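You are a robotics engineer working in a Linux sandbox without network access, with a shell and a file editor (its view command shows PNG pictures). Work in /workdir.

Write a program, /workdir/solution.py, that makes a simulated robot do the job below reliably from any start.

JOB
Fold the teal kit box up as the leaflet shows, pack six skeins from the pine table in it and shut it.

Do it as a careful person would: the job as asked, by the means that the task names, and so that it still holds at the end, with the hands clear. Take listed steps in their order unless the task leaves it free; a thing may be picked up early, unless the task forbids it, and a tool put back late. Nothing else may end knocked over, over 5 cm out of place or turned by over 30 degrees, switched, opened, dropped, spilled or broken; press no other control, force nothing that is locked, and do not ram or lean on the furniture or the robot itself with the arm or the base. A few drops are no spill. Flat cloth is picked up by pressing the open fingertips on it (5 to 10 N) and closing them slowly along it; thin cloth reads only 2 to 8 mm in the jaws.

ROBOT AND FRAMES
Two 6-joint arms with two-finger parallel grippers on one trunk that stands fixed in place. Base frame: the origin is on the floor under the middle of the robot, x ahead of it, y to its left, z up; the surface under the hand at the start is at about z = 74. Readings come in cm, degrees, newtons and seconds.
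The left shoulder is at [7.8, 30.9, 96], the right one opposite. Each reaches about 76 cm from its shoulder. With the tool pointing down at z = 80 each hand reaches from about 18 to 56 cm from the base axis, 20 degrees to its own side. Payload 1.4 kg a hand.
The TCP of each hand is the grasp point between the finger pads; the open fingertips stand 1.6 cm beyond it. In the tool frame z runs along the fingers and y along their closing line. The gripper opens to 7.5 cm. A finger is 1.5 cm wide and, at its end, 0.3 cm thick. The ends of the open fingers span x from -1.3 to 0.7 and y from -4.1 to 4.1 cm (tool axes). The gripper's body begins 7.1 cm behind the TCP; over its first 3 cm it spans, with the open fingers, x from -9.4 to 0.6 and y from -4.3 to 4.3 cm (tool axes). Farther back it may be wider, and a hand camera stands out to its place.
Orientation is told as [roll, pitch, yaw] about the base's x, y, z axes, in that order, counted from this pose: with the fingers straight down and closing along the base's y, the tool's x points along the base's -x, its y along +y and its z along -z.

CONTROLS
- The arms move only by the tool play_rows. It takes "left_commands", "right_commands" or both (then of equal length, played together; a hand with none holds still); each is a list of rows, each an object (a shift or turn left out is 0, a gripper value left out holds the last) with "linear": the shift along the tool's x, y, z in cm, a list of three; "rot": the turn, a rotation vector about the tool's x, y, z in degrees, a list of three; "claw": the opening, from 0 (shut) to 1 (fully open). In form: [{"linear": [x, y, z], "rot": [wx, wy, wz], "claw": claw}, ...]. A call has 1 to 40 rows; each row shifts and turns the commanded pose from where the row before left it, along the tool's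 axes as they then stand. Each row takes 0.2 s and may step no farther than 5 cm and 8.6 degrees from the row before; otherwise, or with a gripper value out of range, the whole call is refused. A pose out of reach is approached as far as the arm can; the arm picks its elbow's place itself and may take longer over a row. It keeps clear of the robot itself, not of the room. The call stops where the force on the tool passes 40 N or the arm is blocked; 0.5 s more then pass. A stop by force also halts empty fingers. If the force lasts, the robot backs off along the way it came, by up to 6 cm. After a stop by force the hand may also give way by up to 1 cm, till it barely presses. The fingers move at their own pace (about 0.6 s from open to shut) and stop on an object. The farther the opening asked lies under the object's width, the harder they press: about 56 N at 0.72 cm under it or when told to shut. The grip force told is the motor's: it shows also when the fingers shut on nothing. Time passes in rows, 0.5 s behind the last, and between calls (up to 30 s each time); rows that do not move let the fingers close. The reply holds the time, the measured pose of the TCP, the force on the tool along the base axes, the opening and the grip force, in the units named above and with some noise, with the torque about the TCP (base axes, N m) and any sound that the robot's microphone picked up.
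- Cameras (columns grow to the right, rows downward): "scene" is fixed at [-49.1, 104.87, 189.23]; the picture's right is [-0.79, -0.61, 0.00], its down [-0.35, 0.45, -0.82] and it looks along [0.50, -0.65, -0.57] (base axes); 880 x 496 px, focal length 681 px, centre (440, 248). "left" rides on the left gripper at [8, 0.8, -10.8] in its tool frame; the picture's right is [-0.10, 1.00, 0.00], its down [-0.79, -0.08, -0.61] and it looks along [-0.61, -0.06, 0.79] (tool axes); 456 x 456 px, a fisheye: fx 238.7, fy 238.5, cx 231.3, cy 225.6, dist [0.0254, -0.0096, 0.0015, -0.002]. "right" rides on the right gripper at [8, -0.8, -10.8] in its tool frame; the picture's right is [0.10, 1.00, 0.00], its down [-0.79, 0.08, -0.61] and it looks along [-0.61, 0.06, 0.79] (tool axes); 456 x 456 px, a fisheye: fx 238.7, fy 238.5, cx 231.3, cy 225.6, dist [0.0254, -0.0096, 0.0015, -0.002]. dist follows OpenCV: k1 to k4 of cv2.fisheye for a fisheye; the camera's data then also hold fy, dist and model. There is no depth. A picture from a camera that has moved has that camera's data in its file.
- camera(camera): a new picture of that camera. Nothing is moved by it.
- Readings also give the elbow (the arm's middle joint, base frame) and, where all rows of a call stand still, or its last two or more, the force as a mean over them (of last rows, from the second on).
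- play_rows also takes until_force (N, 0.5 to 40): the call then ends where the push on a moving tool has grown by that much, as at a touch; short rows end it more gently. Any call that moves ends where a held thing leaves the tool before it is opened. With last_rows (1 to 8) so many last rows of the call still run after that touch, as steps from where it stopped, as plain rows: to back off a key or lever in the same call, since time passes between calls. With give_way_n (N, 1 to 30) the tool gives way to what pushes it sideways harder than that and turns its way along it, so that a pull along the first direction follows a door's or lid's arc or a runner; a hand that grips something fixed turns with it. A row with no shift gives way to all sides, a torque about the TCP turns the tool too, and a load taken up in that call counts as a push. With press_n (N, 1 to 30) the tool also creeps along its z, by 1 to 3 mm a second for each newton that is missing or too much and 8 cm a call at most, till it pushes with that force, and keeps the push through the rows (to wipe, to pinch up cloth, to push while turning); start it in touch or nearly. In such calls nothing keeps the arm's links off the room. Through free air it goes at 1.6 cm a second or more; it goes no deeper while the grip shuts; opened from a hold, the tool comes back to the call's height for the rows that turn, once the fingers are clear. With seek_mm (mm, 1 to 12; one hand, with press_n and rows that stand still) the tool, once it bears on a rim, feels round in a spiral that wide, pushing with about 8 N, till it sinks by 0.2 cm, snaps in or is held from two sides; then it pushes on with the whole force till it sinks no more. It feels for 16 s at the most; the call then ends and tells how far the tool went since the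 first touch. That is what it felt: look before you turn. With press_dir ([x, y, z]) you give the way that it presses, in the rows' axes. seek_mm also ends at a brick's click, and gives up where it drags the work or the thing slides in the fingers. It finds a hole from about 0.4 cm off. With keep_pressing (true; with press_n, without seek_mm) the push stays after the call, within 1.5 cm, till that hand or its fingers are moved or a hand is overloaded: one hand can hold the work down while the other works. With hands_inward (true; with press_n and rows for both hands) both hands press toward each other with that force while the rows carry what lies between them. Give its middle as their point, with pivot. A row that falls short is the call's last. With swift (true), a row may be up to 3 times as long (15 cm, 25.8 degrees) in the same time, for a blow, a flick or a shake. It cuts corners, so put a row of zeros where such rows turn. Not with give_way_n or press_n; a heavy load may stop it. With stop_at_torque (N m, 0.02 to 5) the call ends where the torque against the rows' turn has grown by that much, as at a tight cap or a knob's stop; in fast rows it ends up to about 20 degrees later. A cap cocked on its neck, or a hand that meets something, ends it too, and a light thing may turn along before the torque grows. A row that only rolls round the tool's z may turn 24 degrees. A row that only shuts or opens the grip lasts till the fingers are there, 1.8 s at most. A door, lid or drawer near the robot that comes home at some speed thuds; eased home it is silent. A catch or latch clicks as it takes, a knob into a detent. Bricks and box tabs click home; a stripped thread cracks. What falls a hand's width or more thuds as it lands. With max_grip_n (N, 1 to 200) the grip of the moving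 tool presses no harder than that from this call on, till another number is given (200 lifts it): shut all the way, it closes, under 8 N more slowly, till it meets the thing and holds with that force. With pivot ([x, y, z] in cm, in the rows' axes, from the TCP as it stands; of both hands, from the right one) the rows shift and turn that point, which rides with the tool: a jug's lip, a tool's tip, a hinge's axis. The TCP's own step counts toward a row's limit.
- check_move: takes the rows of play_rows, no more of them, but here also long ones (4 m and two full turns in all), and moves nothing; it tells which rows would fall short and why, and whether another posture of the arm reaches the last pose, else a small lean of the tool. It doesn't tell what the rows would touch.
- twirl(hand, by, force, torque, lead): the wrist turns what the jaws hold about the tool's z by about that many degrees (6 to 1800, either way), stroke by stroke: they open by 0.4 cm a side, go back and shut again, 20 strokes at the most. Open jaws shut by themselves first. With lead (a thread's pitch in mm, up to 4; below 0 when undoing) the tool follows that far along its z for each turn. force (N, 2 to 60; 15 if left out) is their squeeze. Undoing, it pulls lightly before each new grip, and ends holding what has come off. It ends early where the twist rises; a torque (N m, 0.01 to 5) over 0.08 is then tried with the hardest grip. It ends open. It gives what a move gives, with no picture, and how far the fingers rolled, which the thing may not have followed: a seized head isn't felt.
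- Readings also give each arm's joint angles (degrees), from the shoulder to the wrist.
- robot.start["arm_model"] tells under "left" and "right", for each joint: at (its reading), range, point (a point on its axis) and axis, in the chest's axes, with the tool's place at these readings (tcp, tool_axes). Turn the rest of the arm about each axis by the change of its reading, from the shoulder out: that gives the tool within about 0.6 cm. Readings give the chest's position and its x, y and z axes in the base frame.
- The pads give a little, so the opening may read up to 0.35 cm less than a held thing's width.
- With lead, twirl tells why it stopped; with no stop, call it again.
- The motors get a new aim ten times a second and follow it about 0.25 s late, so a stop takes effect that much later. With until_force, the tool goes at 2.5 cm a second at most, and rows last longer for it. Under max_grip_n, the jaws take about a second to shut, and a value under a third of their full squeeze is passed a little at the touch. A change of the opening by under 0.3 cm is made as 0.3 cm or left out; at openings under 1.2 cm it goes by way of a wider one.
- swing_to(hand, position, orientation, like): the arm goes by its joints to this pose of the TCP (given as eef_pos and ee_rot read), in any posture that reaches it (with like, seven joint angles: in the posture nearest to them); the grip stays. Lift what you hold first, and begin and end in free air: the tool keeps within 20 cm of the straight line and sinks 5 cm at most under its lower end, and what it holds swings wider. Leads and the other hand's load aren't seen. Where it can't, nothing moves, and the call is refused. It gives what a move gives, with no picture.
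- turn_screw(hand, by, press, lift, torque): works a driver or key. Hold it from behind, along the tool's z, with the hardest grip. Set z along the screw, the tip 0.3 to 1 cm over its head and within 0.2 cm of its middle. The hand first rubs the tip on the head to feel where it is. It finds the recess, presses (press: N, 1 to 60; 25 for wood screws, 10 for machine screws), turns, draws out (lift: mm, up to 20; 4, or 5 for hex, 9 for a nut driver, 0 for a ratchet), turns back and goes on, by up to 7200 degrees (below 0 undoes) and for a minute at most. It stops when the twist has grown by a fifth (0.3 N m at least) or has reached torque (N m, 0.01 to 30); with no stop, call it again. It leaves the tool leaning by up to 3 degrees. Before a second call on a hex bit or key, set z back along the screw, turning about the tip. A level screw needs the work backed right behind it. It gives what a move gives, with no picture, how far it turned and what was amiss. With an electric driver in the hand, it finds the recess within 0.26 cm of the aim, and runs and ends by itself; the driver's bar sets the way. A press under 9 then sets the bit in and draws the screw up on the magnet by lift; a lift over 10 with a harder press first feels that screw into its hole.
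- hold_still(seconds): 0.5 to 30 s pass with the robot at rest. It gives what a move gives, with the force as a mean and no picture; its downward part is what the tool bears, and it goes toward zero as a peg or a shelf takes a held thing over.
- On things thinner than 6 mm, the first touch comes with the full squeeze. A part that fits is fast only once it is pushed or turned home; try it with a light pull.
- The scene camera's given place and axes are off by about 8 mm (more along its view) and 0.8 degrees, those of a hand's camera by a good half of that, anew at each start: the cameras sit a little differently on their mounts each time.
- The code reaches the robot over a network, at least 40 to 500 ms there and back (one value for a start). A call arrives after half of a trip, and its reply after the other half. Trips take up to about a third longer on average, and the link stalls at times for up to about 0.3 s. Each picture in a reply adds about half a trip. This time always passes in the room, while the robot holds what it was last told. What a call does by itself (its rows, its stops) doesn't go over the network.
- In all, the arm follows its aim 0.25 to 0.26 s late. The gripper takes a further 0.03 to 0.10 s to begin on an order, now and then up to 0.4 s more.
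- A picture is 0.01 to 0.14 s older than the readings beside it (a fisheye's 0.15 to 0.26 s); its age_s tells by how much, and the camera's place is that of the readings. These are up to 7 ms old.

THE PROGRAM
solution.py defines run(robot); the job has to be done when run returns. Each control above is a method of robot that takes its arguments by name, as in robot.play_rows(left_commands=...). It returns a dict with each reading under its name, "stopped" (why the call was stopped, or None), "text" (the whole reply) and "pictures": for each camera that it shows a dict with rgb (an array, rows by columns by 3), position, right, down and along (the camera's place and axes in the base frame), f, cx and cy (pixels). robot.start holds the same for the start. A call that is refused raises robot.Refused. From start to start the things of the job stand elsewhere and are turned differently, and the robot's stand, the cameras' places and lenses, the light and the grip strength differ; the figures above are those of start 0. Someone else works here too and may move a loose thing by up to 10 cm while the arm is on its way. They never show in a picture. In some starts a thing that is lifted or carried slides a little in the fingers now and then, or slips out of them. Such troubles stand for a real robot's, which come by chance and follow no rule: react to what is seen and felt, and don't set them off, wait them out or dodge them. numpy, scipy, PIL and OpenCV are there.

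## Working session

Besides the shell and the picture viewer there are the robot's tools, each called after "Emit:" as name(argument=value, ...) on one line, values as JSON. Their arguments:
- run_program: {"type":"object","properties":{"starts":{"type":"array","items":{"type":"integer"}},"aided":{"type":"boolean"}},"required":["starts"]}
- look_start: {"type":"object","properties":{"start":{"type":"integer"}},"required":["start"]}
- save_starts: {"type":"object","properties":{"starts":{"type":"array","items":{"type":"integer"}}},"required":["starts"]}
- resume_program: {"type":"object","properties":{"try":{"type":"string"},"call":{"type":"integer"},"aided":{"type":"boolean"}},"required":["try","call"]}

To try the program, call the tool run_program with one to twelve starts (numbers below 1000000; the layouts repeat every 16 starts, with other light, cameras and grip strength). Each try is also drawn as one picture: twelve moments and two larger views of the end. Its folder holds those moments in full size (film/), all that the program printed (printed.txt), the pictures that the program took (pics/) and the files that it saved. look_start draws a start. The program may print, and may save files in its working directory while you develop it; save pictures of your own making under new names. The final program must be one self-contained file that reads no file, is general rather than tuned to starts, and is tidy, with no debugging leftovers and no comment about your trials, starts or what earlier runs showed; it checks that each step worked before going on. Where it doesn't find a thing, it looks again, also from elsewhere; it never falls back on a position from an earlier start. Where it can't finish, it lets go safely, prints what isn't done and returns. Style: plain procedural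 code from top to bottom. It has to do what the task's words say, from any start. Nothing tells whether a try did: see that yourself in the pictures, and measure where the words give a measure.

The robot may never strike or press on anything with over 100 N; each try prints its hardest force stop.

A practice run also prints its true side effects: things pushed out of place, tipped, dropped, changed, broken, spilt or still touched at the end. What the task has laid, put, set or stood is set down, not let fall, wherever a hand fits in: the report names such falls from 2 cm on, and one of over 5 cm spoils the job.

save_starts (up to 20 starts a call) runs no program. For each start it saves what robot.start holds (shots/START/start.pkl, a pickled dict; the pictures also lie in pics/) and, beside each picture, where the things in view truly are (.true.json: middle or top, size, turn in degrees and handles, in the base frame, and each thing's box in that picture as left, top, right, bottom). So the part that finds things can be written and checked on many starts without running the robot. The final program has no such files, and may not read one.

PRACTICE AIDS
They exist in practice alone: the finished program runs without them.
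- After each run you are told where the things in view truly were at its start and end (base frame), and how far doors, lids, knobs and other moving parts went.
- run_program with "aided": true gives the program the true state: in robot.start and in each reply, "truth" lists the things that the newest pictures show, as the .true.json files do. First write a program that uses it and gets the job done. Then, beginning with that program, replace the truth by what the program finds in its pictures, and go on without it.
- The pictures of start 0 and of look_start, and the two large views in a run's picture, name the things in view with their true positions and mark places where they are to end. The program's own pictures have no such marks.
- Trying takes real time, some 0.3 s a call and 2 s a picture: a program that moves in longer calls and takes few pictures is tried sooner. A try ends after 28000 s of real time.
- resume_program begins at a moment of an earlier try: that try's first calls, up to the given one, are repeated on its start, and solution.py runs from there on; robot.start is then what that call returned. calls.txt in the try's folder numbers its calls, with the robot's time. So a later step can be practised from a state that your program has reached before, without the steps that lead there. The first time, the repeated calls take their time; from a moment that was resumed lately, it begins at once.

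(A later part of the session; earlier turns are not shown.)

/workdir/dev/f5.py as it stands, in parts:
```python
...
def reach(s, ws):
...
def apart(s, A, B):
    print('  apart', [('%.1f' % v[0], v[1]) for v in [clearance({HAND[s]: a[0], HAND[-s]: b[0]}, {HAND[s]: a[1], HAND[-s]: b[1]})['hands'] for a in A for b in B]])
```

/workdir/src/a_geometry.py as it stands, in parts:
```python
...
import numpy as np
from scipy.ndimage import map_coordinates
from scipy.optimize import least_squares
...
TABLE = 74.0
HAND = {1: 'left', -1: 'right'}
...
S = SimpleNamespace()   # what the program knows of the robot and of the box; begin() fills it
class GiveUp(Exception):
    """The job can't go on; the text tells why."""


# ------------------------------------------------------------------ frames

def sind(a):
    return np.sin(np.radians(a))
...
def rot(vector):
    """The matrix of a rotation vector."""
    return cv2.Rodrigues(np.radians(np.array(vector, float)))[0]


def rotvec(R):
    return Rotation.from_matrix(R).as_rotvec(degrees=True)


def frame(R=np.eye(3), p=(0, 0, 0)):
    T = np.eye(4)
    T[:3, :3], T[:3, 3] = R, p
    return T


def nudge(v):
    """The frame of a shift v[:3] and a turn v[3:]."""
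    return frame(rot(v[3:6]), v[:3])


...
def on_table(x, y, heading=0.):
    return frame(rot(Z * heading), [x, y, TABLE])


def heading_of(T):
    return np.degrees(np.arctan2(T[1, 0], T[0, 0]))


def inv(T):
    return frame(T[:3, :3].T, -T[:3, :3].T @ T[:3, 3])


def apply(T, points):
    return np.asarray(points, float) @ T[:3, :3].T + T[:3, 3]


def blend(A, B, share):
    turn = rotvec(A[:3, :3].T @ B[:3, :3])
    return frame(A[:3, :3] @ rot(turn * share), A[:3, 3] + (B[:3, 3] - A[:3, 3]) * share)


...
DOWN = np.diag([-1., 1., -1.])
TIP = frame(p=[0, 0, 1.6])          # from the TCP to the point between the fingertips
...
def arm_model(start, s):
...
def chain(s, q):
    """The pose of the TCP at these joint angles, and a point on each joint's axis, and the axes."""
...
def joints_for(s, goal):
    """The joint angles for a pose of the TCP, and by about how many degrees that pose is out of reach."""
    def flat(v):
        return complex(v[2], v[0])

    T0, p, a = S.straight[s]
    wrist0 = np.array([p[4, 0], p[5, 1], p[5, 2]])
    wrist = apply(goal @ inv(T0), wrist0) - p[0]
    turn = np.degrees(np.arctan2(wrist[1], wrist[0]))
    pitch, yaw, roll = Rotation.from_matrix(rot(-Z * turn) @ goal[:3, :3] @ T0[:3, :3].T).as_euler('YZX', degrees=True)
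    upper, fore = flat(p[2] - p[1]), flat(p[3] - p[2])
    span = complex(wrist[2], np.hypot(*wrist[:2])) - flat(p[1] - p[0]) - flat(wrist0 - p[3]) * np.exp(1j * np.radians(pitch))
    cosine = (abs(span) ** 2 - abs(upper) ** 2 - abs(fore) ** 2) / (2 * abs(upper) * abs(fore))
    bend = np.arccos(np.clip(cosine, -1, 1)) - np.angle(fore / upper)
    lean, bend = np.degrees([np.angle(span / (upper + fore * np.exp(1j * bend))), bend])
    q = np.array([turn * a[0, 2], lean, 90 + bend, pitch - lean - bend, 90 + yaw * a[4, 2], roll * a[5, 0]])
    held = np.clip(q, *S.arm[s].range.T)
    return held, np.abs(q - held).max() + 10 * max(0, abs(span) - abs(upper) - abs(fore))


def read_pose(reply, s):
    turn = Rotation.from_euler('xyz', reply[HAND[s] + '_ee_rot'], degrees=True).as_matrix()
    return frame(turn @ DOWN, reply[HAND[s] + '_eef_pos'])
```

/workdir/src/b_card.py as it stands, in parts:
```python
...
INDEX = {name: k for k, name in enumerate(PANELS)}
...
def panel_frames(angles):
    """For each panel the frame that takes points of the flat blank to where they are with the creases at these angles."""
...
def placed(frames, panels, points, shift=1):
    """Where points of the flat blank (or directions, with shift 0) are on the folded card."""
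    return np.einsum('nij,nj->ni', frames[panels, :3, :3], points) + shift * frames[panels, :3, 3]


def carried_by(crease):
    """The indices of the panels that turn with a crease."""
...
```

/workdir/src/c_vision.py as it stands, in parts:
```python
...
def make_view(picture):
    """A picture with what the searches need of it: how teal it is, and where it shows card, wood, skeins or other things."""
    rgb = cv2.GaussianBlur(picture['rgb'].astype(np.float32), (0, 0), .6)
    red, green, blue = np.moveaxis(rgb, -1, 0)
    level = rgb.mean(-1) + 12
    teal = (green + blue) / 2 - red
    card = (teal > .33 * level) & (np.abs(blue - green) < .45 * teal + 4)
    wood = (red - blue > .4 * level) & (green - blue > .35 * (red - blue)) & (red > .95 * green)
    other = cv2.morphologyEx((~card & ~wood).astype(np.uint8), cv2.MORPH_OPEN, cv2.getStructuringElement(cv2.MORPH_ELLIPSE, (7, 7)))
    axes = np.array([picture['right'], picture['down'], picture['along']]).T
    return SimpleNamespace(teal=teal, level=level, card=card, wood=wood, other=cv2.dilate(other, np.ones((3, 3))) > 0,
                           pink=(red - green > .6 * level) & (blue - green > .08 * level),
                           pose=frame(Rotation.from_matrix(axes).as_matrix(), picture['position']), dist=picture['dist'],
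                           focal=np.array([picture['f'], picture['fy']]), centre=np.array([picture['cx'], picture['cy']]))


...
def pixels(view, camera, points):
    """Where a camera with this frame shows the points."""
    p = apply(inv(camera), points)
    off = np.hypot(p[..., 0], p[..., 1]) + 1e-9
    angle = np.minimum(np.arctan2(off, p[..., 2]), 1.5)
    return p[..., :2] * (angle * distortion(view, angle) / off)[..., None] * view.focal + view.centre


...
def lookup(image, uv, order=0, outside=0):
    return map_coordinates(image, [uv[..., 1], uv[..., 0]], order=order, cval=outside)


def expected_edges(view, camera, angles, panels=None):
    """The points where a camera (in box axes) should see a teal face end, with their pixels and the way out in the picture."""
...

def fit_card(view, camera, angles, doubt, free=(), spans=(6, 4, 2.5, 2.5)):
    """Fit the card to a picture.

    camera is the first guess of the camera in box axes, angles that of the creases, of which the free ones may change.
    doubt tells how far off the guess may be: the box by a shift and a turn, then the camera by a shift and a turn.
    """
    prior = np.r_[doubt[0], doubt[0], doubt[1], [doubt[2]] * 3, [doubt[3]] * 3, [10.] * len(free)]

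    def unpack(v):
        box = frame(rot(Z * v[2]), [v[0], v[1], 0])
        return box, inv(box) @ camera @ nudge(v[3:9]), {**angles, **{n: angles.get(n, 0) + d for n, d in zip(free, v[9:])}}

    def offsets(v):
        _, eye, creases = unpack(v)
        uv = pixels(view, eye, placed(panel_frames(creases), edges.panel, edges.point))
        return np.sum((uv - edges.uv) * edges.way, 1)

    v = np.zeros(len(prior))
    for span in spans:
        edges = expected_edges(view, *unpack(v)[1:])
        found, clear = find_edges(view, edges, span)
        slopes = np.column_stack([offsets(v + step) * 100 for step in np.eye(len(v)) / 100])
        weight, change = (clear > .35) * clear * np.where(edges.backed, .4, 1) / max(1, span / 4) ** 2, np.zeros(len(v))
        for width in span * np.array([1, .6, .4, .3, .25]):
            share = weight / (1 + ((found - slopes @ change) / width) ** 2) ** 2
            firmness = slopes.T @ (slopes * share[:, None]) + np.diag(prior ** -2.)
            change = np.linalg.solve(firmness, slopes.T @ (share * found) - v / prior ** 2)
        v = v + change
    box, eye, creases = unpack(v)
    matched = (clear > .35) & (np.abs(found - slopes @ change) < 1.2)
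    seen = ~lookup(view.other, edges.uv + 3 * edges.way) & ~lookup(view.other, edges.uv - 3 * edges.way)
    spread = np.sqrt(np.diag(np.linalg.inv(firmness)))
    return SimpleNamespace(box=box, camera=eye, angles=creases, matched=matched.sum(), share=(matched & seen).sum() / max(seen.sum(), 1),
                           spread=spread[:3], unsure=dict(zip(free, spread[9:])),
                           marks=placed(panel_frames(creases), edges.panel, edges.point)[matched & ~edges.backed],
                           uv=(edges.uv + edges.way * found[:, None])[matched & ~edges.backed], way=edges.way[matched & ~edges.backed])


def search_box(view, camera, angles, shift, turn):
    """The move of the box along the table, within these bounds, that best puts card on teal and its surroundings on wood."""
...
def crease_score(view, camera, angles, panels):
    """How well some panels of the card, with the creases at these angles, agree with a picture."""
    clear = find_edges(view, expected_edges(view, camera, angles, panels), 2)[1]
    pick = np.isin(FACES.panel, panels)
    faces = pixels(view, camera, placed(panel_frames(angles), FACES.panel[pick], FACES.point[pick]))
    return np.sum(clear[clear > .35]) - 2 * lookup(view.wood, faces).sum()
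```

```bash
cd /workdir; python3 - <<'E'
import re
p='src/a_geometry.py'; t=open(p).read()
t=t.replace('''    """The joint angles for a pose of the TCP, and by about how many degrees that pose is out of reach."""''','''    """The joint angles for a pose of the TCP, whatever the joints' ranges; the elbow is straight if it is too far."""''')
t=t.replace('''    q = np.array([turn * a[0, 2], lean, 90 + bend, pitch - lean - bend, 90 + yaw * a[4, 2], roll * a[5, 0]])
    held = np.clip(q, *S.arm[s].range.T)
    return held, np.abs(q - held).max() + 10 * max(0, abs(span) - abs(upper) - abs(fore))
''','''    return np.array([turn * a[0, 2], lean, 90 + bend, pitch - lean - bend, 90 + yaw * a[4, 2], roll * a[5, 0]])
''')
t=t.replace('''    """The job can't go on; the text tells why."""
''','''    """The job can't go on; the text tells why."""


class Mishap(Exception):
    """A step has gone wrong in a way that another try may mend."""
''')
t=t.replace("from scipy.ndimage import map_coordinates","from scipy.ndimage import binary_fill_holes, distance_transform_edt, label, map_coordinates")
open(p,'w').write(t)
p='src/c_vision.py'; t=open(p).read()
t=t.replace('''                           pink=(red - green > .6 * level) & (blue - green > .08 * level),
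''','''                           red=red - green > .75 * level, pink=(red - green > .6 * level) & (blue - green > .08 * level),
''')
t=t.replace("def fit_card(view, camera, angles, doubt, free=(), spans=(6, 4, 2.5, 2.5)):","def fit_card(view, camera, angles, doubt, spans, free=(), panels=None):")
t=t.replace("edges = expected_edges(view, *unpack(v)[1:])","edges = expected_edges(view, *unpack(v)[1:], panels)")
t=t.replace('''                           spread=spread[:3], unsure=dict(zip(free, spread[9:])),
                           marks=placed(panel_frames(creases), edges.panel, edges.point)[matched & ~edges.backed],
                           uv=(edges.uv + edges.way * found[:, None])[matched & ~edges.backed], way=edges.way[matched & ~edges.backed])
''','''                           spread=spread[:3], unsure=dict(zip(free, spread[9:])))
''')
t=t.rstrip('\n')+'''


MAP_STEP = .25
MAP = np.moveaxis(np.mgrid[10:90:MAP_STEP, -60:50:MAP_STEP, TABLE:TABLE + 1], 0, -1)[:, :, 0]
SKEIN_RADIUS, SKEIN_HEIGHT = 2.4, 2.7


def on_map(image, points):
    """The values of a map of the table at these points."""
    return lookup(image, (np.asarray(points)[..., 1::-1] - MAP[0, 0, 1::-1]) / MAP_STEP, 1)


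def skeins_in(view, camera, floor=0.):
    """The middles of the skeins that a picture shows whole, if they lie at this height over the table."""
    uv = pixels(view, camera, MAP + Z * (floor + SKEIN_HEIGHT / 2))
    wool = binary_fill_holes(lookup(binary_fill_holes(view.red).astype(np.float32), uv, 1) > .5)
    pink, depth, found = lookup(view.pink, uv), distance_transform_edt(wool) * MAP_STEP, []
    while depth.max() > .85 * SKEIN_RADIUS:
        radius = depth.max()
        off = np.linalg.norm(MAP - MAP[np.unravel_index(depth.argmax(), depth.shape)], axis=-1)
        core = np.maximum(depth - radius + .5, 0) * (off < SKEIN_RADIUS)
        if radius < 1.35 * SKEIN_RADIUS and pink[off < SKEIN_RADIUS].mean() > .35:
            found.append(np.tensordot(core, MAP, 2) / core.sum())
        depth[off < 1.5 * SKEIN_RADIUS] = 0
    return found


'''
open(p,'w').write(t)
E
cat > src/d_motion.py <<'E'
# ------------------------------------------------------------------ moving the hands

STIFF = np.array([80., 80, 80, 10, 10, 10])         # of the joints, in N m for each radian
DRAG = np.array([.2, .68, .42, .28, .32, .3])       # how far friction keeps a moving joint behind its command
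PLAY = np.array([.16, .11, .05, .04, .08, .06])     # how far a link trails its motor
SAG = np.array([0, -.2, .17, -.13, 0, 0])           # what the arm's weight adds to the lag
OPEN = 7.5


def waypoint(s, R, point, gap=0., finger=0, push=(0, 0, 0), axes=None):
    """A goal for a hand, told for the left hand and mirrored for the right one, in box axes unless others are given.

    The tool is turned as R with its jaws gap apart. The fingertip on the side `finger` of the tool's y (0: the point between
    the tips) is at `point`, and is to press with the force `push` on what it meets there.
    """
    axes, mirror, side = S.box if axes is None else axes, np.array([1, s, 1]), s * finger * gap / 2
    pose = axes @ frame(R * np.outer(mirror, mirror), mirror * point) @ frame(p=-Y * side)
    return SimpleNamespace(pose=pose, gap=gap, side=side, push=axes[:3, :3] @ (mirror * push))


def stance(head=0., lean=0., spin=0., tilt=0.):
    """The tool's turn: its fingers lean from straight down toward the heading `head`, spun about themselves and tilted along the pads."""
    return rot(Z * head) @ rot(-Y * lean) @ rot(Z * spin) @ DOWN @ rot(Y * tilt)


def between(a, b, share):
    return SimpleNamespace(pose=blend(a.pose, b.pose, share), gap=a.gap + (b.gap - a.gap) * share,
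                           side=a.side + (b.side - a.side) * share, push=a.push + (b.push - a.push) * share)


def true_joints(s, reply=None, hand=None):
    hand = hand or S.hand[s]
    return joints_for(s, read_pose(reply or S.reply, s)) + hand.offset - PLAY * np.clip(hand.way, -1, 1)


def true_pose(s):
    return frame(p=S.hand[s].shift) @ chain(s, true_joints(s))[0]


def fingertip(s):
    """Where the fingertip that the hand's last waypoint named has got to, in the box axes of the left hand."""
    return apply(inv(S.box) @ true_pose(s) @ TIP, Y * S.hand[s].goal.side) * [1, s, 1]


def opening(s):
    return S.reply[HAND[s] + '_opening']


def joints_at(s, pose):
    """The true joint angles for a pose of the fingertips; at the end of a joint's range, their place counts before their turn."""
    hand = S.hand[s]
    wish = goal = frame(p=-hand.shift) @ pose
    for _ in range(5):
        q = np.clip(joints_for(s, wish @ inv(TIP)), *(S.arm[s].range + [1.5, -1.5]).T + hand.offset)
        miss = goal[:3, 3] - (chain(s, q)[0] @ TIP)[:3, 3]
        if np.linalg.norm(miss) < .05:
            break
        wish = frame(p=miss) @ wish
    return q


def command_for(s, goal):
    """The pose to command for a waypoint, with allowance for the arm's errors, its friction and its give under the push."""
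    hand, q = S.hand[s], joints_at(s, goal.pose)
    hand.way = np.clip(hand.way + 3 * (q - hand.joints) / DRAG, np.minimum(hand.way, -1), np.maximum(hand.way, 1))
    hand.joints = q
    _, points, axes = chain(s, q)
    torque = np.cross(axes, apply(goal.pose, Y * goal.side) - hand.shift - points) @ goal.push / 100
    motor = q - hand.offset + SAG + DRAG * hand.way + PLAY * np.clip(hand.way, -1, 1) + np.degrees(torque / STIFF)
    return chain(s, np.clip(motor, *(S.arm[s].range + [.5, -.5]).T))[0]


def start_afresh(s):
    """Go on from where the hand is measured to be."""
    hand = S.hand[s]
    hand.sent, hand.joints = read_pose(S.reply, s), true_joints(s)
    hand.goal = SimpleNamespace(pose=true_pose(s) @ TIP, gap=hand.goal.gap, side=0., push=np.zeros(3))


def call(control, **arguments):
    S.reply = getattr(S.robot, control)(**arguments)
    S.clicks += S.reply['text'].count('click')
    return S.reply


def play(paths, carrying=False):
    """Run the hands through their lists of waypoints, which are equally long, with a row or more for each."""
    while min(map(len, paths.values())):
        rows, reached, before = {s: [] for s in paths}, [], {s: S.hand[s].goal for s in HAND}
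        for k, goals in enumerate(zip(*paths.values())):
            if len(reached) > 34:
                break
            steps = {s: inv(S.hand[s].sent) @ command_for(s, goal) for s, goal in zip(paths, goals)}
            count = 1 + int(max(max(np.linalg.norm(rotvec(D[:3, :3])) / 8.4, np.linalg.norm(D[:3, 3]) / 4.8) for D in steps.values()))
            for s, goal in zip(paths, goals):
                for n in range(count):
                    D = inv(blend(np.eye(4), steps[s], n / count)) @ blend(np.eye(4), steps[s], (n + 1) / count)
                    rows[s].append({'linear': D[:3, 3].tolist(), 'rot': rotvec(D[:3, :3]).tolist(), 'claw': min(goal.gap / OPEN, 1.)})
                S.hand[s].sent, S.hand[s].goal = S.hand[s].sent @ steps[s], goal
            reached += [k + 1] * count
        reply = call('play_rows', **{HAND[s] + '_commands': rows[s] for s in paths})
        stop, done = reply['stopped'] or '', reached[-1]
        for s in HAND:
            if stop or HAND[s] + ' hand out of reach' in reply['text']:
                start_afresh(s)
        if 'held thing' in stop and not carrying:
            # Card that the jaws only brush counts as a held thing, so both hands take up their ways again.
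            done = reached[int(stop.split('row ')[1].split()[0]) - 1] - 1
            paths = {s: paths.get(s) or [before[s]] * max(map(len, paths.values())) for s in HAND}
        elif stop or 'hand out of reach' in reply['text']:
            raise Mishap(stop or 'a hand fell short')
        paths = {s: path[done:] for s, path in paths.items()}


def move(routes, speed=15., carrying=False):
    """Move hands in straight lines through equally many waypoints, at up to `speed` cm a second."""
    paths, last = {s: [] for s in routes}, [S.hand[s].goal for s in routes]
    for goals in zip(*routes.values()):
        count = 1 + int(max(max(np.linalg.norm(a.pose[:3, 3] - b.pose[:3, 3]) / (.2 * speed), abs(a.gap - b.gap) / 2.5,
                                np.linalg.norm(rotvec(a.pose[:3, :3].T @ b.pose[:3, :3])) / min(7.5, .8 * speed),
                                np.linalg.norm(a.push - b.push) / 5) for a, b in zip(last, goals)))
        for s, a, b in zip(routes, last, goals):
            paths[s] += [between(a, b, (n + 1) / count) for n in range(count)]
        last = goals
    play(paths, carrying)


def go(s, *goals, speed=15., carrying=False):
    move({s: goals}, speed, carrying)


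def travel(s, goal, speed=25., carrying=False):
    """Move through free air in a straight line, turning the wrist the way round that its joints allow."""
    start = S.hand[s].goal
    first, last = joints_at(s, start.pose), joints_at(s, goal.pose)
    route = [between(start, goal, share) for share in (1 / 3, 2 / 3)]
    for k, step in enumerate(route):
        step.pose[:3, :3] = chain(s, first + (last - first) * (k + 1) / 3)[0][:3, :3]
    go(s, *route, goal, goal, speed=speed, carrying=carrying)


def settle(s, tolerance=.15):
    """Bring a free hand closer to its waypoint than friction has left it."""
    hand = S.hand[s]
    for _ in range(3):
        if np.linalg.norm((true_pose(s) @ TIP - hand.goal.pose)[:3, 3]) < tolerance:
            return
        miss = hand.joints - true_joints(s)
        give = joints_for(s, hand.sent) - joints_for(s, read_pose(S.reply, s)) - SAG
        hand.way = np.where(np.abs(miss) > .08, np.sign(miss) * np.clip(np.sign(miss) * give / DRAG, 1, 3), hand.way)
        play({s: [hand.goal]})


def grip(s, gap=0., force=200):
    """Set the jaws and wait for them; they press with `force` at the most."""
    goal = S.hand[s].goal
    S.hand[s].goal = SimpleNamespace(**{**vars(goal), 'gap': gap})
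    if call('play_rows', **{HAND[s] + '_commands': [{'claw': gap / OPEN}]}, max_grip_n=force)['stopped']:
        goals = {side: [S.hand[side].goal] for side in HAND}
        for side in HAND:
            start_afresh(side)
        move(goals)


def wait(seconds):
    call('hold_still', seconds=seconds)


def rise(s, height, gap=None):
    """Stop pressing and go straight up till the fingertips are this high over the table."""
    goal = S.hand[s].goal
    lift = Z * max(0, TABLE + height - goal.pose[2, 3])
    go(s, *[SimpleNamespace(pose=frame(p=way) @ goal.pose, gap=goal.gap if gap is None else gap, side=0., push=np.zeros(3))
            for way in (0 * lift, lift)])


MIDDLE = on_table(39, 0)


def home(s):
    travel(s, waypoint(s, stance(-90, 0, 60), [-7, 27, 19], OPEN, axes=MIDDLE))


E
cat > src/e_seeing.py <<'E'
# ------------------------------------------------------------------ looking

CALIBRATION_VIEWS = [((-1, 6, 20), (-90, 6, 0)), ((5, -3, 18), (-90, 40, 0)), ((9, 2, 16), (-90, 15, -30)), ((-4, 4, 16), (0, 0, -135)),
                     ((2, 0, 10), (-125, 25, 98)), ((0, 3, 14), (-90, 38, 90)), ((0, 12, 16), (-90, 8, 90))]
SKEIN_VIEWS = [((-4, 23, 19), (0, 0, 0)), ((11, 17, 17), (-15, 12, 0)), ((-7, 20, 17), (0, -10, 35)), ((6, 6, 18), (-30, 15, 0))]


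def picture(s):
    """A new picture from a hand, and the true frame of its camera."""
    view = make_view(call('camera', camera=HAND[s])['pictures'][HAND[s]])
    view.mount = inv(read_pose(S.reply, s)) @ view.pose
    return view, true_pose(s) @ S.hand[s].mount @ view.mount


def sound(fit):
    return fit.matched >= 25 and fit.share > .6 and fit.spread[:2].max() < .35


def find_box(view, camera, doubt, spans, panels=None):
    """Fit the box to a picture, near where it was or else anywhere around; S.box follows if it is found."""
    for wide in (False, True):
        box = S.box @ search_box(view, inv(S.box) @ camera, S.angles, 18, 48) if wide else S.box
        fit = fit_card(view, inv(box) @ camera, S.angles, doubt, spans, panels=panels)
        if sound(fit):
            S.box = box @ fit.box
            return fit
    return None


def fit_hands(sights):
    """Set the errors of both arms and the box's place from sights of the flat blank; gives how far the worst sight is off."""
    def misses(v):
        rows = []
        for s, error in zip(HAND, v[3:].reshape(2, 15)):
            def pose(q):
                return frame(p=error[6:9]) @ chain(s, q + error[:6])[0]

            for sight in sights[s]:
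                E = inv(pose(sight.joints) @ nudge(error[9:])) @ on_table(*v[:3]) @ sight.camera @ inv(sight.view.mount)
                rows.append(np.r_[E[:3, 3] / .1, rotvec(E[:3, :3]) / .22])
            ahead = np.array([0, 15, 100, 65, 90, 0])
            rows += [error[:6] / [.6, .6, .8, 2.5, 2, 3], error[9:] / [.4, .4, .4, .25, .25, .25],
                     np.r_[(pose(ahead) - chain(s, ahead)[0])[:3, 3] / .4, error[6:9] / 2]]
        return np.concatenate(rows)

    best = least_squares(misses, np.r_[S.box[:2, 3], heading_of(S.box), np.zeros(30)], max_nfev=8)
    S.box = on_table(*best.x[:3])
    for s, error in zip(HAND, best.x[3:].reshape(2, 15)):
        S.hand[s].offset, S.hand[s].shift, S.hand[s].mount = error[:6], error[6:9], nudge(error[9:])
        start_afresh(s)
    return np.abs(best.fun).max() * .1


def map_table(sights):
    """Set S.room: how far each point of MAP is from the table's edges and from what stands on it, skeins apart."""
    votes = np.zeros(MAP.shape[:2])
    for sight in sights:
        view = sight.view
        votes += lookup(view.wood | view.card | binary_fill_holes(view.red), pixels(view, S.box @ sight.camera, MAP))
    free = cv2.morphologyEx((votes >= np.maximum(1, .35 * cv2.dilate(votes, np.ones((13, 13))))).astype(np.uint8), cv2.MORPH_OPEN, np.ones((9, 9)))
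    parts = label(free)[0]
    S.room = distance_transform_edt(binary_fill_holes(parts == np.bincount(parts[free > 0]).argmax())) * MAP_STEP


def calibrate():
    """Look at the flat blank from several sides, to learn where it lies and how far off the arms' readings are."""
    for _ in range(3):
        sights = {s: [] for s in HAND}
        for s in HAND:
            for point, turn in CALIBRATION_VIEWS:
                travel(s, waypoint(s, stance(*turn), point, OPEN, axes=MIDDLE))
                view, camera = picture(s)
                fit = find_box(view, camera, (.01, .01, 2, 4), (30, 20, 12, 8, 5, 3, 2.5, 2.5))
                if fit:
                    sights[s].append(SimpleNamespace(view=view, camera=fit.camera, joints=true_joints(s) - S.hand[s].offset))
            home(s)
        if min(map(len, sights.values())) >= 5 and fit_hands(sights) < .5:
            return map_table(sights[1] + sights[-1])
    raise GiveUp('the flat box was not found')


def look(s, *free):
    """Bring the box's place and the named creases up to date from a hand's picture; tells whether that worked."""
    view, camera = picture(s)
    loose = [k for crease in free for k in carried_by(crease)]
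    if not find_box(view, camera, (1.5, 4, .1, .2), (14, 9, 6, 4, 2.5), [k for k in INDEX.values() if k not in loose]):
        return False
    eye, angles = inv(S.box) @ camera, dict(S.angles)
    for crease in free:
        tries = np.arange(-50, 150, 3.)
        scores = [crease_score(view, eye, {**angles, crease: a}, [INDEX[crease]]) - abs(a - angles.get(crease, 0)) / 30 for a in tries]
        angles[crease] = tries[np.argmax(scores)]
    fit = fit_card(view, eye, angles, (.3, 1, .1, .2), (4, 3, 2.5), free)
    if not sound(fit) or any(unsure > 3 for unsure in fit.unsure.values()):
        return False
    S.box, S.angles = S.box @ fit.box, fit.angles
    return True


BOX_VIEWS = [((0, 8, 18), (-90, 6, 0)), ((-4, 10, 18), (-90, 5, 55)), ((4, 10, 17), (-90, 12, -25)), ((-6, 2, 17), (0, 0, 0))]


def inspect(s, *free):
    """Look at the box from above with one hand, from one place after another if need be; the other hand has to be away."""
    for point, turn in BOX_VIEWS * 2:
        travel(s, waypoint(s, stance(*turn), point, OPEN, axes=on_table(np.clip(S.box[0, 3], 34, 42), np.clip(S.box[1, 3], -6, 8))))
        if look(s, *free):
            return
    raise GiveUp('the box could not be made out')


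def loose_skeins(view, camera):
    """The skeins in a picture that lie on the pine table."""
    return [p for p in skeins_in(view, camera) if on_map(S.room, [p])[0] > .5 and np.linalg.norm(p - camera[:3, 3]) < 55]


def find_skeins(count):
    """The places of `count` skeins on the pine table, the nearest to the robot first."""
    for _ in range(2):
        found = []
        for point, turn in SKEIN_VIEWS:
            for s in HAND:
                travel(s, waypoint(s, stance(*turn), point, OPEN, axes=MIDDLE))
                found += [p for p in loose_skeins(*picture(s)) if all(np.linalg.norm(p - known) > 3.5 for known in found)]
                home(s)
            if len(found) >= count:
                break
        if len(found) == count:
            return sorted(found, key=lambda p: p[0])
    raise GiveUp(f'{len(found)} skeins were found instead of {count}')


E
cat > src/t_map2.py <<'E'
import pickle,sys,time
exec(''.join(open(f'/workdir/src/{f}').read() for f in ('a_geometry.py','b_card.py','c_vision.py','d_motion.py','e_seeing.py')))
np.set_printoptions(linewidth=200,suppress=True)
ims=[]
for k in (0,2,5,10,13,14):
    st=pickle.load(open(f'/workdir/shots/{k}/start.pkl','rb'))
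    S.arm={s:arm_model(st,s) for s in HAND}; S.straight={s:chain(s,np.array([0,0,90,0,90,0.])) for s in HAND}
    S.hand={s:SimpleNamespace(offset=np.zeros(6),shift=np.zeros(3),mount=np.eye(4),way=np.zeros(6),goal=SimpleNamespace(gap=7.5)) for s in HAND}
    S.box=MIDDLE; S.angles={}
    d=pickle.load(open(f'/workdir/runs/054_start{k}/shots.pkl','rb'))['shots']; sights={1:[],-1:[]}; t=time.time()
    for s in HAND:
        for i in (0,8,7,4,11,3,2):
            sh=d[i+14*(s<0)]; S.reply=sh['r']; S.hand[s].way=sh['slack']/np.array([.2,.65,.45,.3,.33,.3])
            view=make_view(sh['pic']); view.mount=inv(read_pose(S.reply,s))@view.pose
            fit=find_box(view,view.pose,(.01,.01,2,4),(30,20,12,8,5,3,2.5,2.5))
            if fit: sights[s].append(SimpleNamespace(view=view,camera=fit.camera,joints=true_joints(s)))
    w=fit_hands(sights); map_table(sights[1]+sights[-1])
    print(k,[len(v) for v in sights.values()],round(w,2),S.box[:2,3].round(2),round(heading_of(S.box),2),d[0]['tbox'],round(time.time()-t,1))
    T={tuple(t['centre'][:2]) for sh in d for t in sh['truth'] if t['name']=='skein'}; T=np.array(list(T))
    x,y,_,a,_=d[0]['tbox']; G=on_table(x,y,a)@inv(S.box)
    for o in sights[1]+sights[-1]:
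        P=[apply(G,p)[:2] for p in loose_skeins(o.view,S.box@o.camera)]
        print('    ',[(int(np.linalg.norm(T-p,axis=1).argmin()),float(np.linalg.norm(T-p,axis=1).min().round(2))) for p in P])
    im=cv2.applyColorMap(np.uint8(np.clip(S.room*25+(S.room>0)*60,0,255))[::-1,::-1],cv2.COLORMAP_JET)
    for y in (25,0,-25): cv2.line(im,(int((50-y)*4),0),(int((50-y)*4),400),(255,255,255),1)
    for x in (25,50): cv2.line(im,(0,int((90-x)*4)),(500,int((90-x)*4)),(255,255,255),1)
    ims.append(im)
cv2.imwrite('/workdir/tmp/v.png',np.vstack([np.hstack(ims[i:i+3]) for i in (0,3)]))
E
python3 src/t_map2.py
```

```text
0 [7, 7] 0.23 [45.51 -8.17] 22.54 [45.6, -8.0, 74.1, 23.0, 0] 2.5
     [(3, 0.13)]
     [(4, 1.01), (5, 1.17), (0, 1.01)]
     [(1, 0.06), (4, 0.88), (0, 0.96)]
     [(5, 0.08)]
     [(4, 0.8), (0, 0.82)]
     [(3, 0.19), (0, 0.89), (4, 0.93), (5, 0.87)]
     [(1, 0.19), (0, 0.98), (4, 0.94), (5, 1.03), (2, 1.32)]
     [(3, 0.19), (2, 0.15)]
     [(1, 0.35), (3, 0.27), (2, 0.33)]
     [(1, 0.21), (2, 0.27), (3, 0.21)]
     [(0, 0.21), (3, 0.2), (1, 0.23)]
     [(3, 0.27)]
     [(1, 0.24), (2, 1.05), (3, 1.15)]
     [(4, 0.21), (0, 0.2), (1, 0.18), (5, 0.23), (3, 0.16)]
2 [7, 7] 0.36 [32.47 -4.88] -7.58 [32.5, -4.9, 74.1, -7.0, 0] 2.7
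     [(2, 0.1), (3, 0.03), (1, 0.08), (0, 0.14), (5, 0.18), (4, 0.84)]
     [(1, 1.13), (2, 1.25), (4, 1.07)]
     [(0, 0.12), (4, 0.79), (5, 0.16), (1, 0.97)]
     [(2, 0.26), (5, 0.08), (0, 0.1), (1, 0.28)]
     [(1, 0.38), (3, 0.09), (4, 0.96)]
     [(2, 1.06), (4, 0.97), (1, 1.04), (5, 0.27)]
     [(3, 0.18), (1, 0.15), (5, 0.08), (2, 0.16), (4, 0.21), (0, 0.06)]
     [(0, 0.09), (3, 0.12), (5, 0.13)]
     [(0, 0.11), (3, 0.13), (5, 0.14)]
     [(3, 0.16), (5, 0.13)]
     [(4, 0.29), (3, 0.11), (5, 0.09)]
     [(0, 0.17)]
     [(5, 0.24), (0, 0.2), (3, 1.16)]
     [(1, 0.2), (2, 0.24), (4, 0.27), (5, 0.13), (0, 0.14)]
5 [7, 7] 0.54 [47.01 -2.39] 1.55 [47.1, -2.3, 74.1, 2.0, 0] 2.9
     [(1, 0.11), (4, 0.15), (5, 0.25)]
     [(2, 0.9), (0, 0.95), (3, 0.78)]
     [(1, 0.16), (5, 0.05), (3, 0.54), (2, 0.98)]
     [(0, 0.19), (2, 0.13), (1, 0.09)]
     [(2, 1.04), (3, 1.03)]
     [(5, 0.35), (1, 0.11), (3, 1.04), (0, 1.15), (2, 1.17)]
     [(1, 0.1), (3, 1.18), (0, 1.1), (2, 1.19)]
     [(1, 0.15), (5, 0.23)]
     [(4, 0.05), (1, 0.19), (5, 0.16)]
     [(5, 0.14), (1, 0.21)]
     [(3, 0.44), (2, 0.27), (5, 0.11), (4, 0.15)]
     [(1, 0.23), (4, 0.2)]
     [(0, 0.26), (5, 0.18), (1, 0.22)]
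     [(3, 0.18), (2, 0.13), (5, 0.15), (4, 0.11), (1, 0.11)]
10 [7, 7] 0.27 [31.79  6.85] -5.06 [31.9, 6.9, 74.1, -5.0, 0] 2.6
     [(5, 0.26), (3, 0.37)]
     [(3, 0.4), (5, 0.98), (0, 0.99)]
     [(5, 0.1), (3, 0.12)]
     [(5, 0.53), (0, 0.54), (4, 0.23)]
     [(0, 0.43), (3, 0.65)]
     [(3, 0.6), (5, 0.68), (1, 0.41)]
     [(2, 0.27), (4, 0.28), (3, 0.3), (5, 0.33)]
     [(0, 0.32)]
     [(2, 0.85), (4, 1.01), (1, 0.99)]
     [(3, 0.32), (4, 0.74), (1, 1.01)]
     [(0, 0.24), (1, 0.33), (3, 0.26), (4, 1.0)]
     [(4, 1.06), (1, 1.05)]
     [(4, 1.01), (2, 0.95), (1, 0.88)]
     [(5, 0.33), (3, 0.34), (1, 0.94), (4, 1.04), (2, 1.03)]
13 [7, 7] 0.24 [39.29 -3.09] 9.49 [39.3, -2.9, 74.1, 9.0, 0] 2.5
     [(5, 0.33), (0, 0.96)]
     [(0, 1.03), (1, 1.06), (3, 1.16)]
     [(3, 0.87), (0, 0.82)]
     [(0, 0.25), (1, 0.29), (5, 0.22)]
     [(3, 1.09), (0, 1.12)]
     [(4, 0.13), (1, 0.98), (3, 1.07), (0, 1.03)]
     [(5, 0.24), (2, 0.12), (1, 1.13), (3, 1.16), (0, 1.07)]
     [(2, 0.25), (5, 0.29)]
     [(2, 0.22), (4, 1.15), (5, 1.09)]
     [(2, 0.2), (4, 1.12), (5, 0.97)]
     [(3, 0.13), (4, 0.63), (2, 0.26)]
     [(5, 0.25)]
     [(2, 0.25), (5, 0.36)]
     [(3, 0.02), (0, 0.08), (1, 0.06), (5, 0.27), (2, 0.19), (4, 1.12)]
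14 [7, 7] 0.2 [37.56 -0.88] 8.95 [37.6, -0.9, 74.1, 9.0, 0] 2.1
     [(4, 0.93)]
     [(2, 0.23), (4, 1.12), (3, 1.0)]
     [(5, 0.17), (3, 0.89), (4, 0.84)]
     [(4, 0.31), (2, 0.31), (5, 0.18)]
     [(4, 1.01), (3, 1.19)]
     [(1, 0.33), (4, 1.26), (2, 1.22), (3, 1.22)]
     [(0, 0.13), (5, 0.2), (2, 1.19), (4, 1.17)]
     []
     [(5, 0.93), (1, 1.12), (0, 1.11)]
     []
     [(3, 0.07), (4, 0.04), (5, 0.22)]
     [(1, 0.89)]
     [(0, 1.0), (1, 1.01)]
     [(4, 0.05), (3, 0.06), (1, 1.09)]
```

View /workdir/tmp/v.png

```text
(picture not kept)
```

```bash
cd /workdir; cat > /tmp/m.py <<'E'
import pickle,sys,time
exec(''.join(open(f'/workdir/src/{f}').read() for f in ('a_geometry.py','b_card.py','c_vision.py')))
D=pickle.load(open('/workdir/tmp/flat.pkl','rb')); ims=[]
for k,i in ((0,8),(13,8),(10,22),(14,3),(5,1),(2,1)):
    d=pickle.load(open(f'/workdir/runs/054_start{k}/shots.pkl','rb'))['shots']; f=D[k,i][0]; v=make_view(d[i]['pic'])
    x,y,_,a,_=d[0]['tbox']; cam=on_table(x,y,a)@f.camera
    T=np.array(list({tuple(t['centre']) for sh in d for t in sh['truth'] if t['name']=='skein'})); uv=pixels(v,cam,T)
    ok=[j for j in np.argsort(np.linalg.norm(T-cam[:3,3],axis=1)) if 35<uv[j].min() and uv[j].max()<420 and v.red[int(uv[j,1])-5:int(uv[j,1])+5,int(uv[j,0])-5:int(uv[j,0])+5].any()][:2]
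    for j in ok:
        u,w=np.int32(uv[j]); c=d[i]['pic']['rgb'][w-30:w+30,u-30:u+30]; m=v.red[w-30:w+30,u-30:u+30]
        c=cv2.resize(c,None,fx=4,fy=4,interpolation=cv2.INTER_CUBIC).copy(); cs,_=cv2.findContours(cv2.resize(np.uint8(m),None,fx=4,fy=4,interpolation=0),cv2.RETR_LIST,1); cv2.drawContours(c,cs,-1,(0,255,0),1); cv2.circle(c,tuple(np.int32((uv[j]-[u,w]+30.5)*4)),2,(0,0,255),-1); ims.append(c)
ims+=[ims[0]*0]*(12-len(ims))
cv2.imwrite('/workdir/tmp/v.png',np.vstack([np.hstack(ims[i:i+6]) for i in (0,6)])[:,:,::-1])
E
python3 /tmp/m.py
```

```text
(no output)
```

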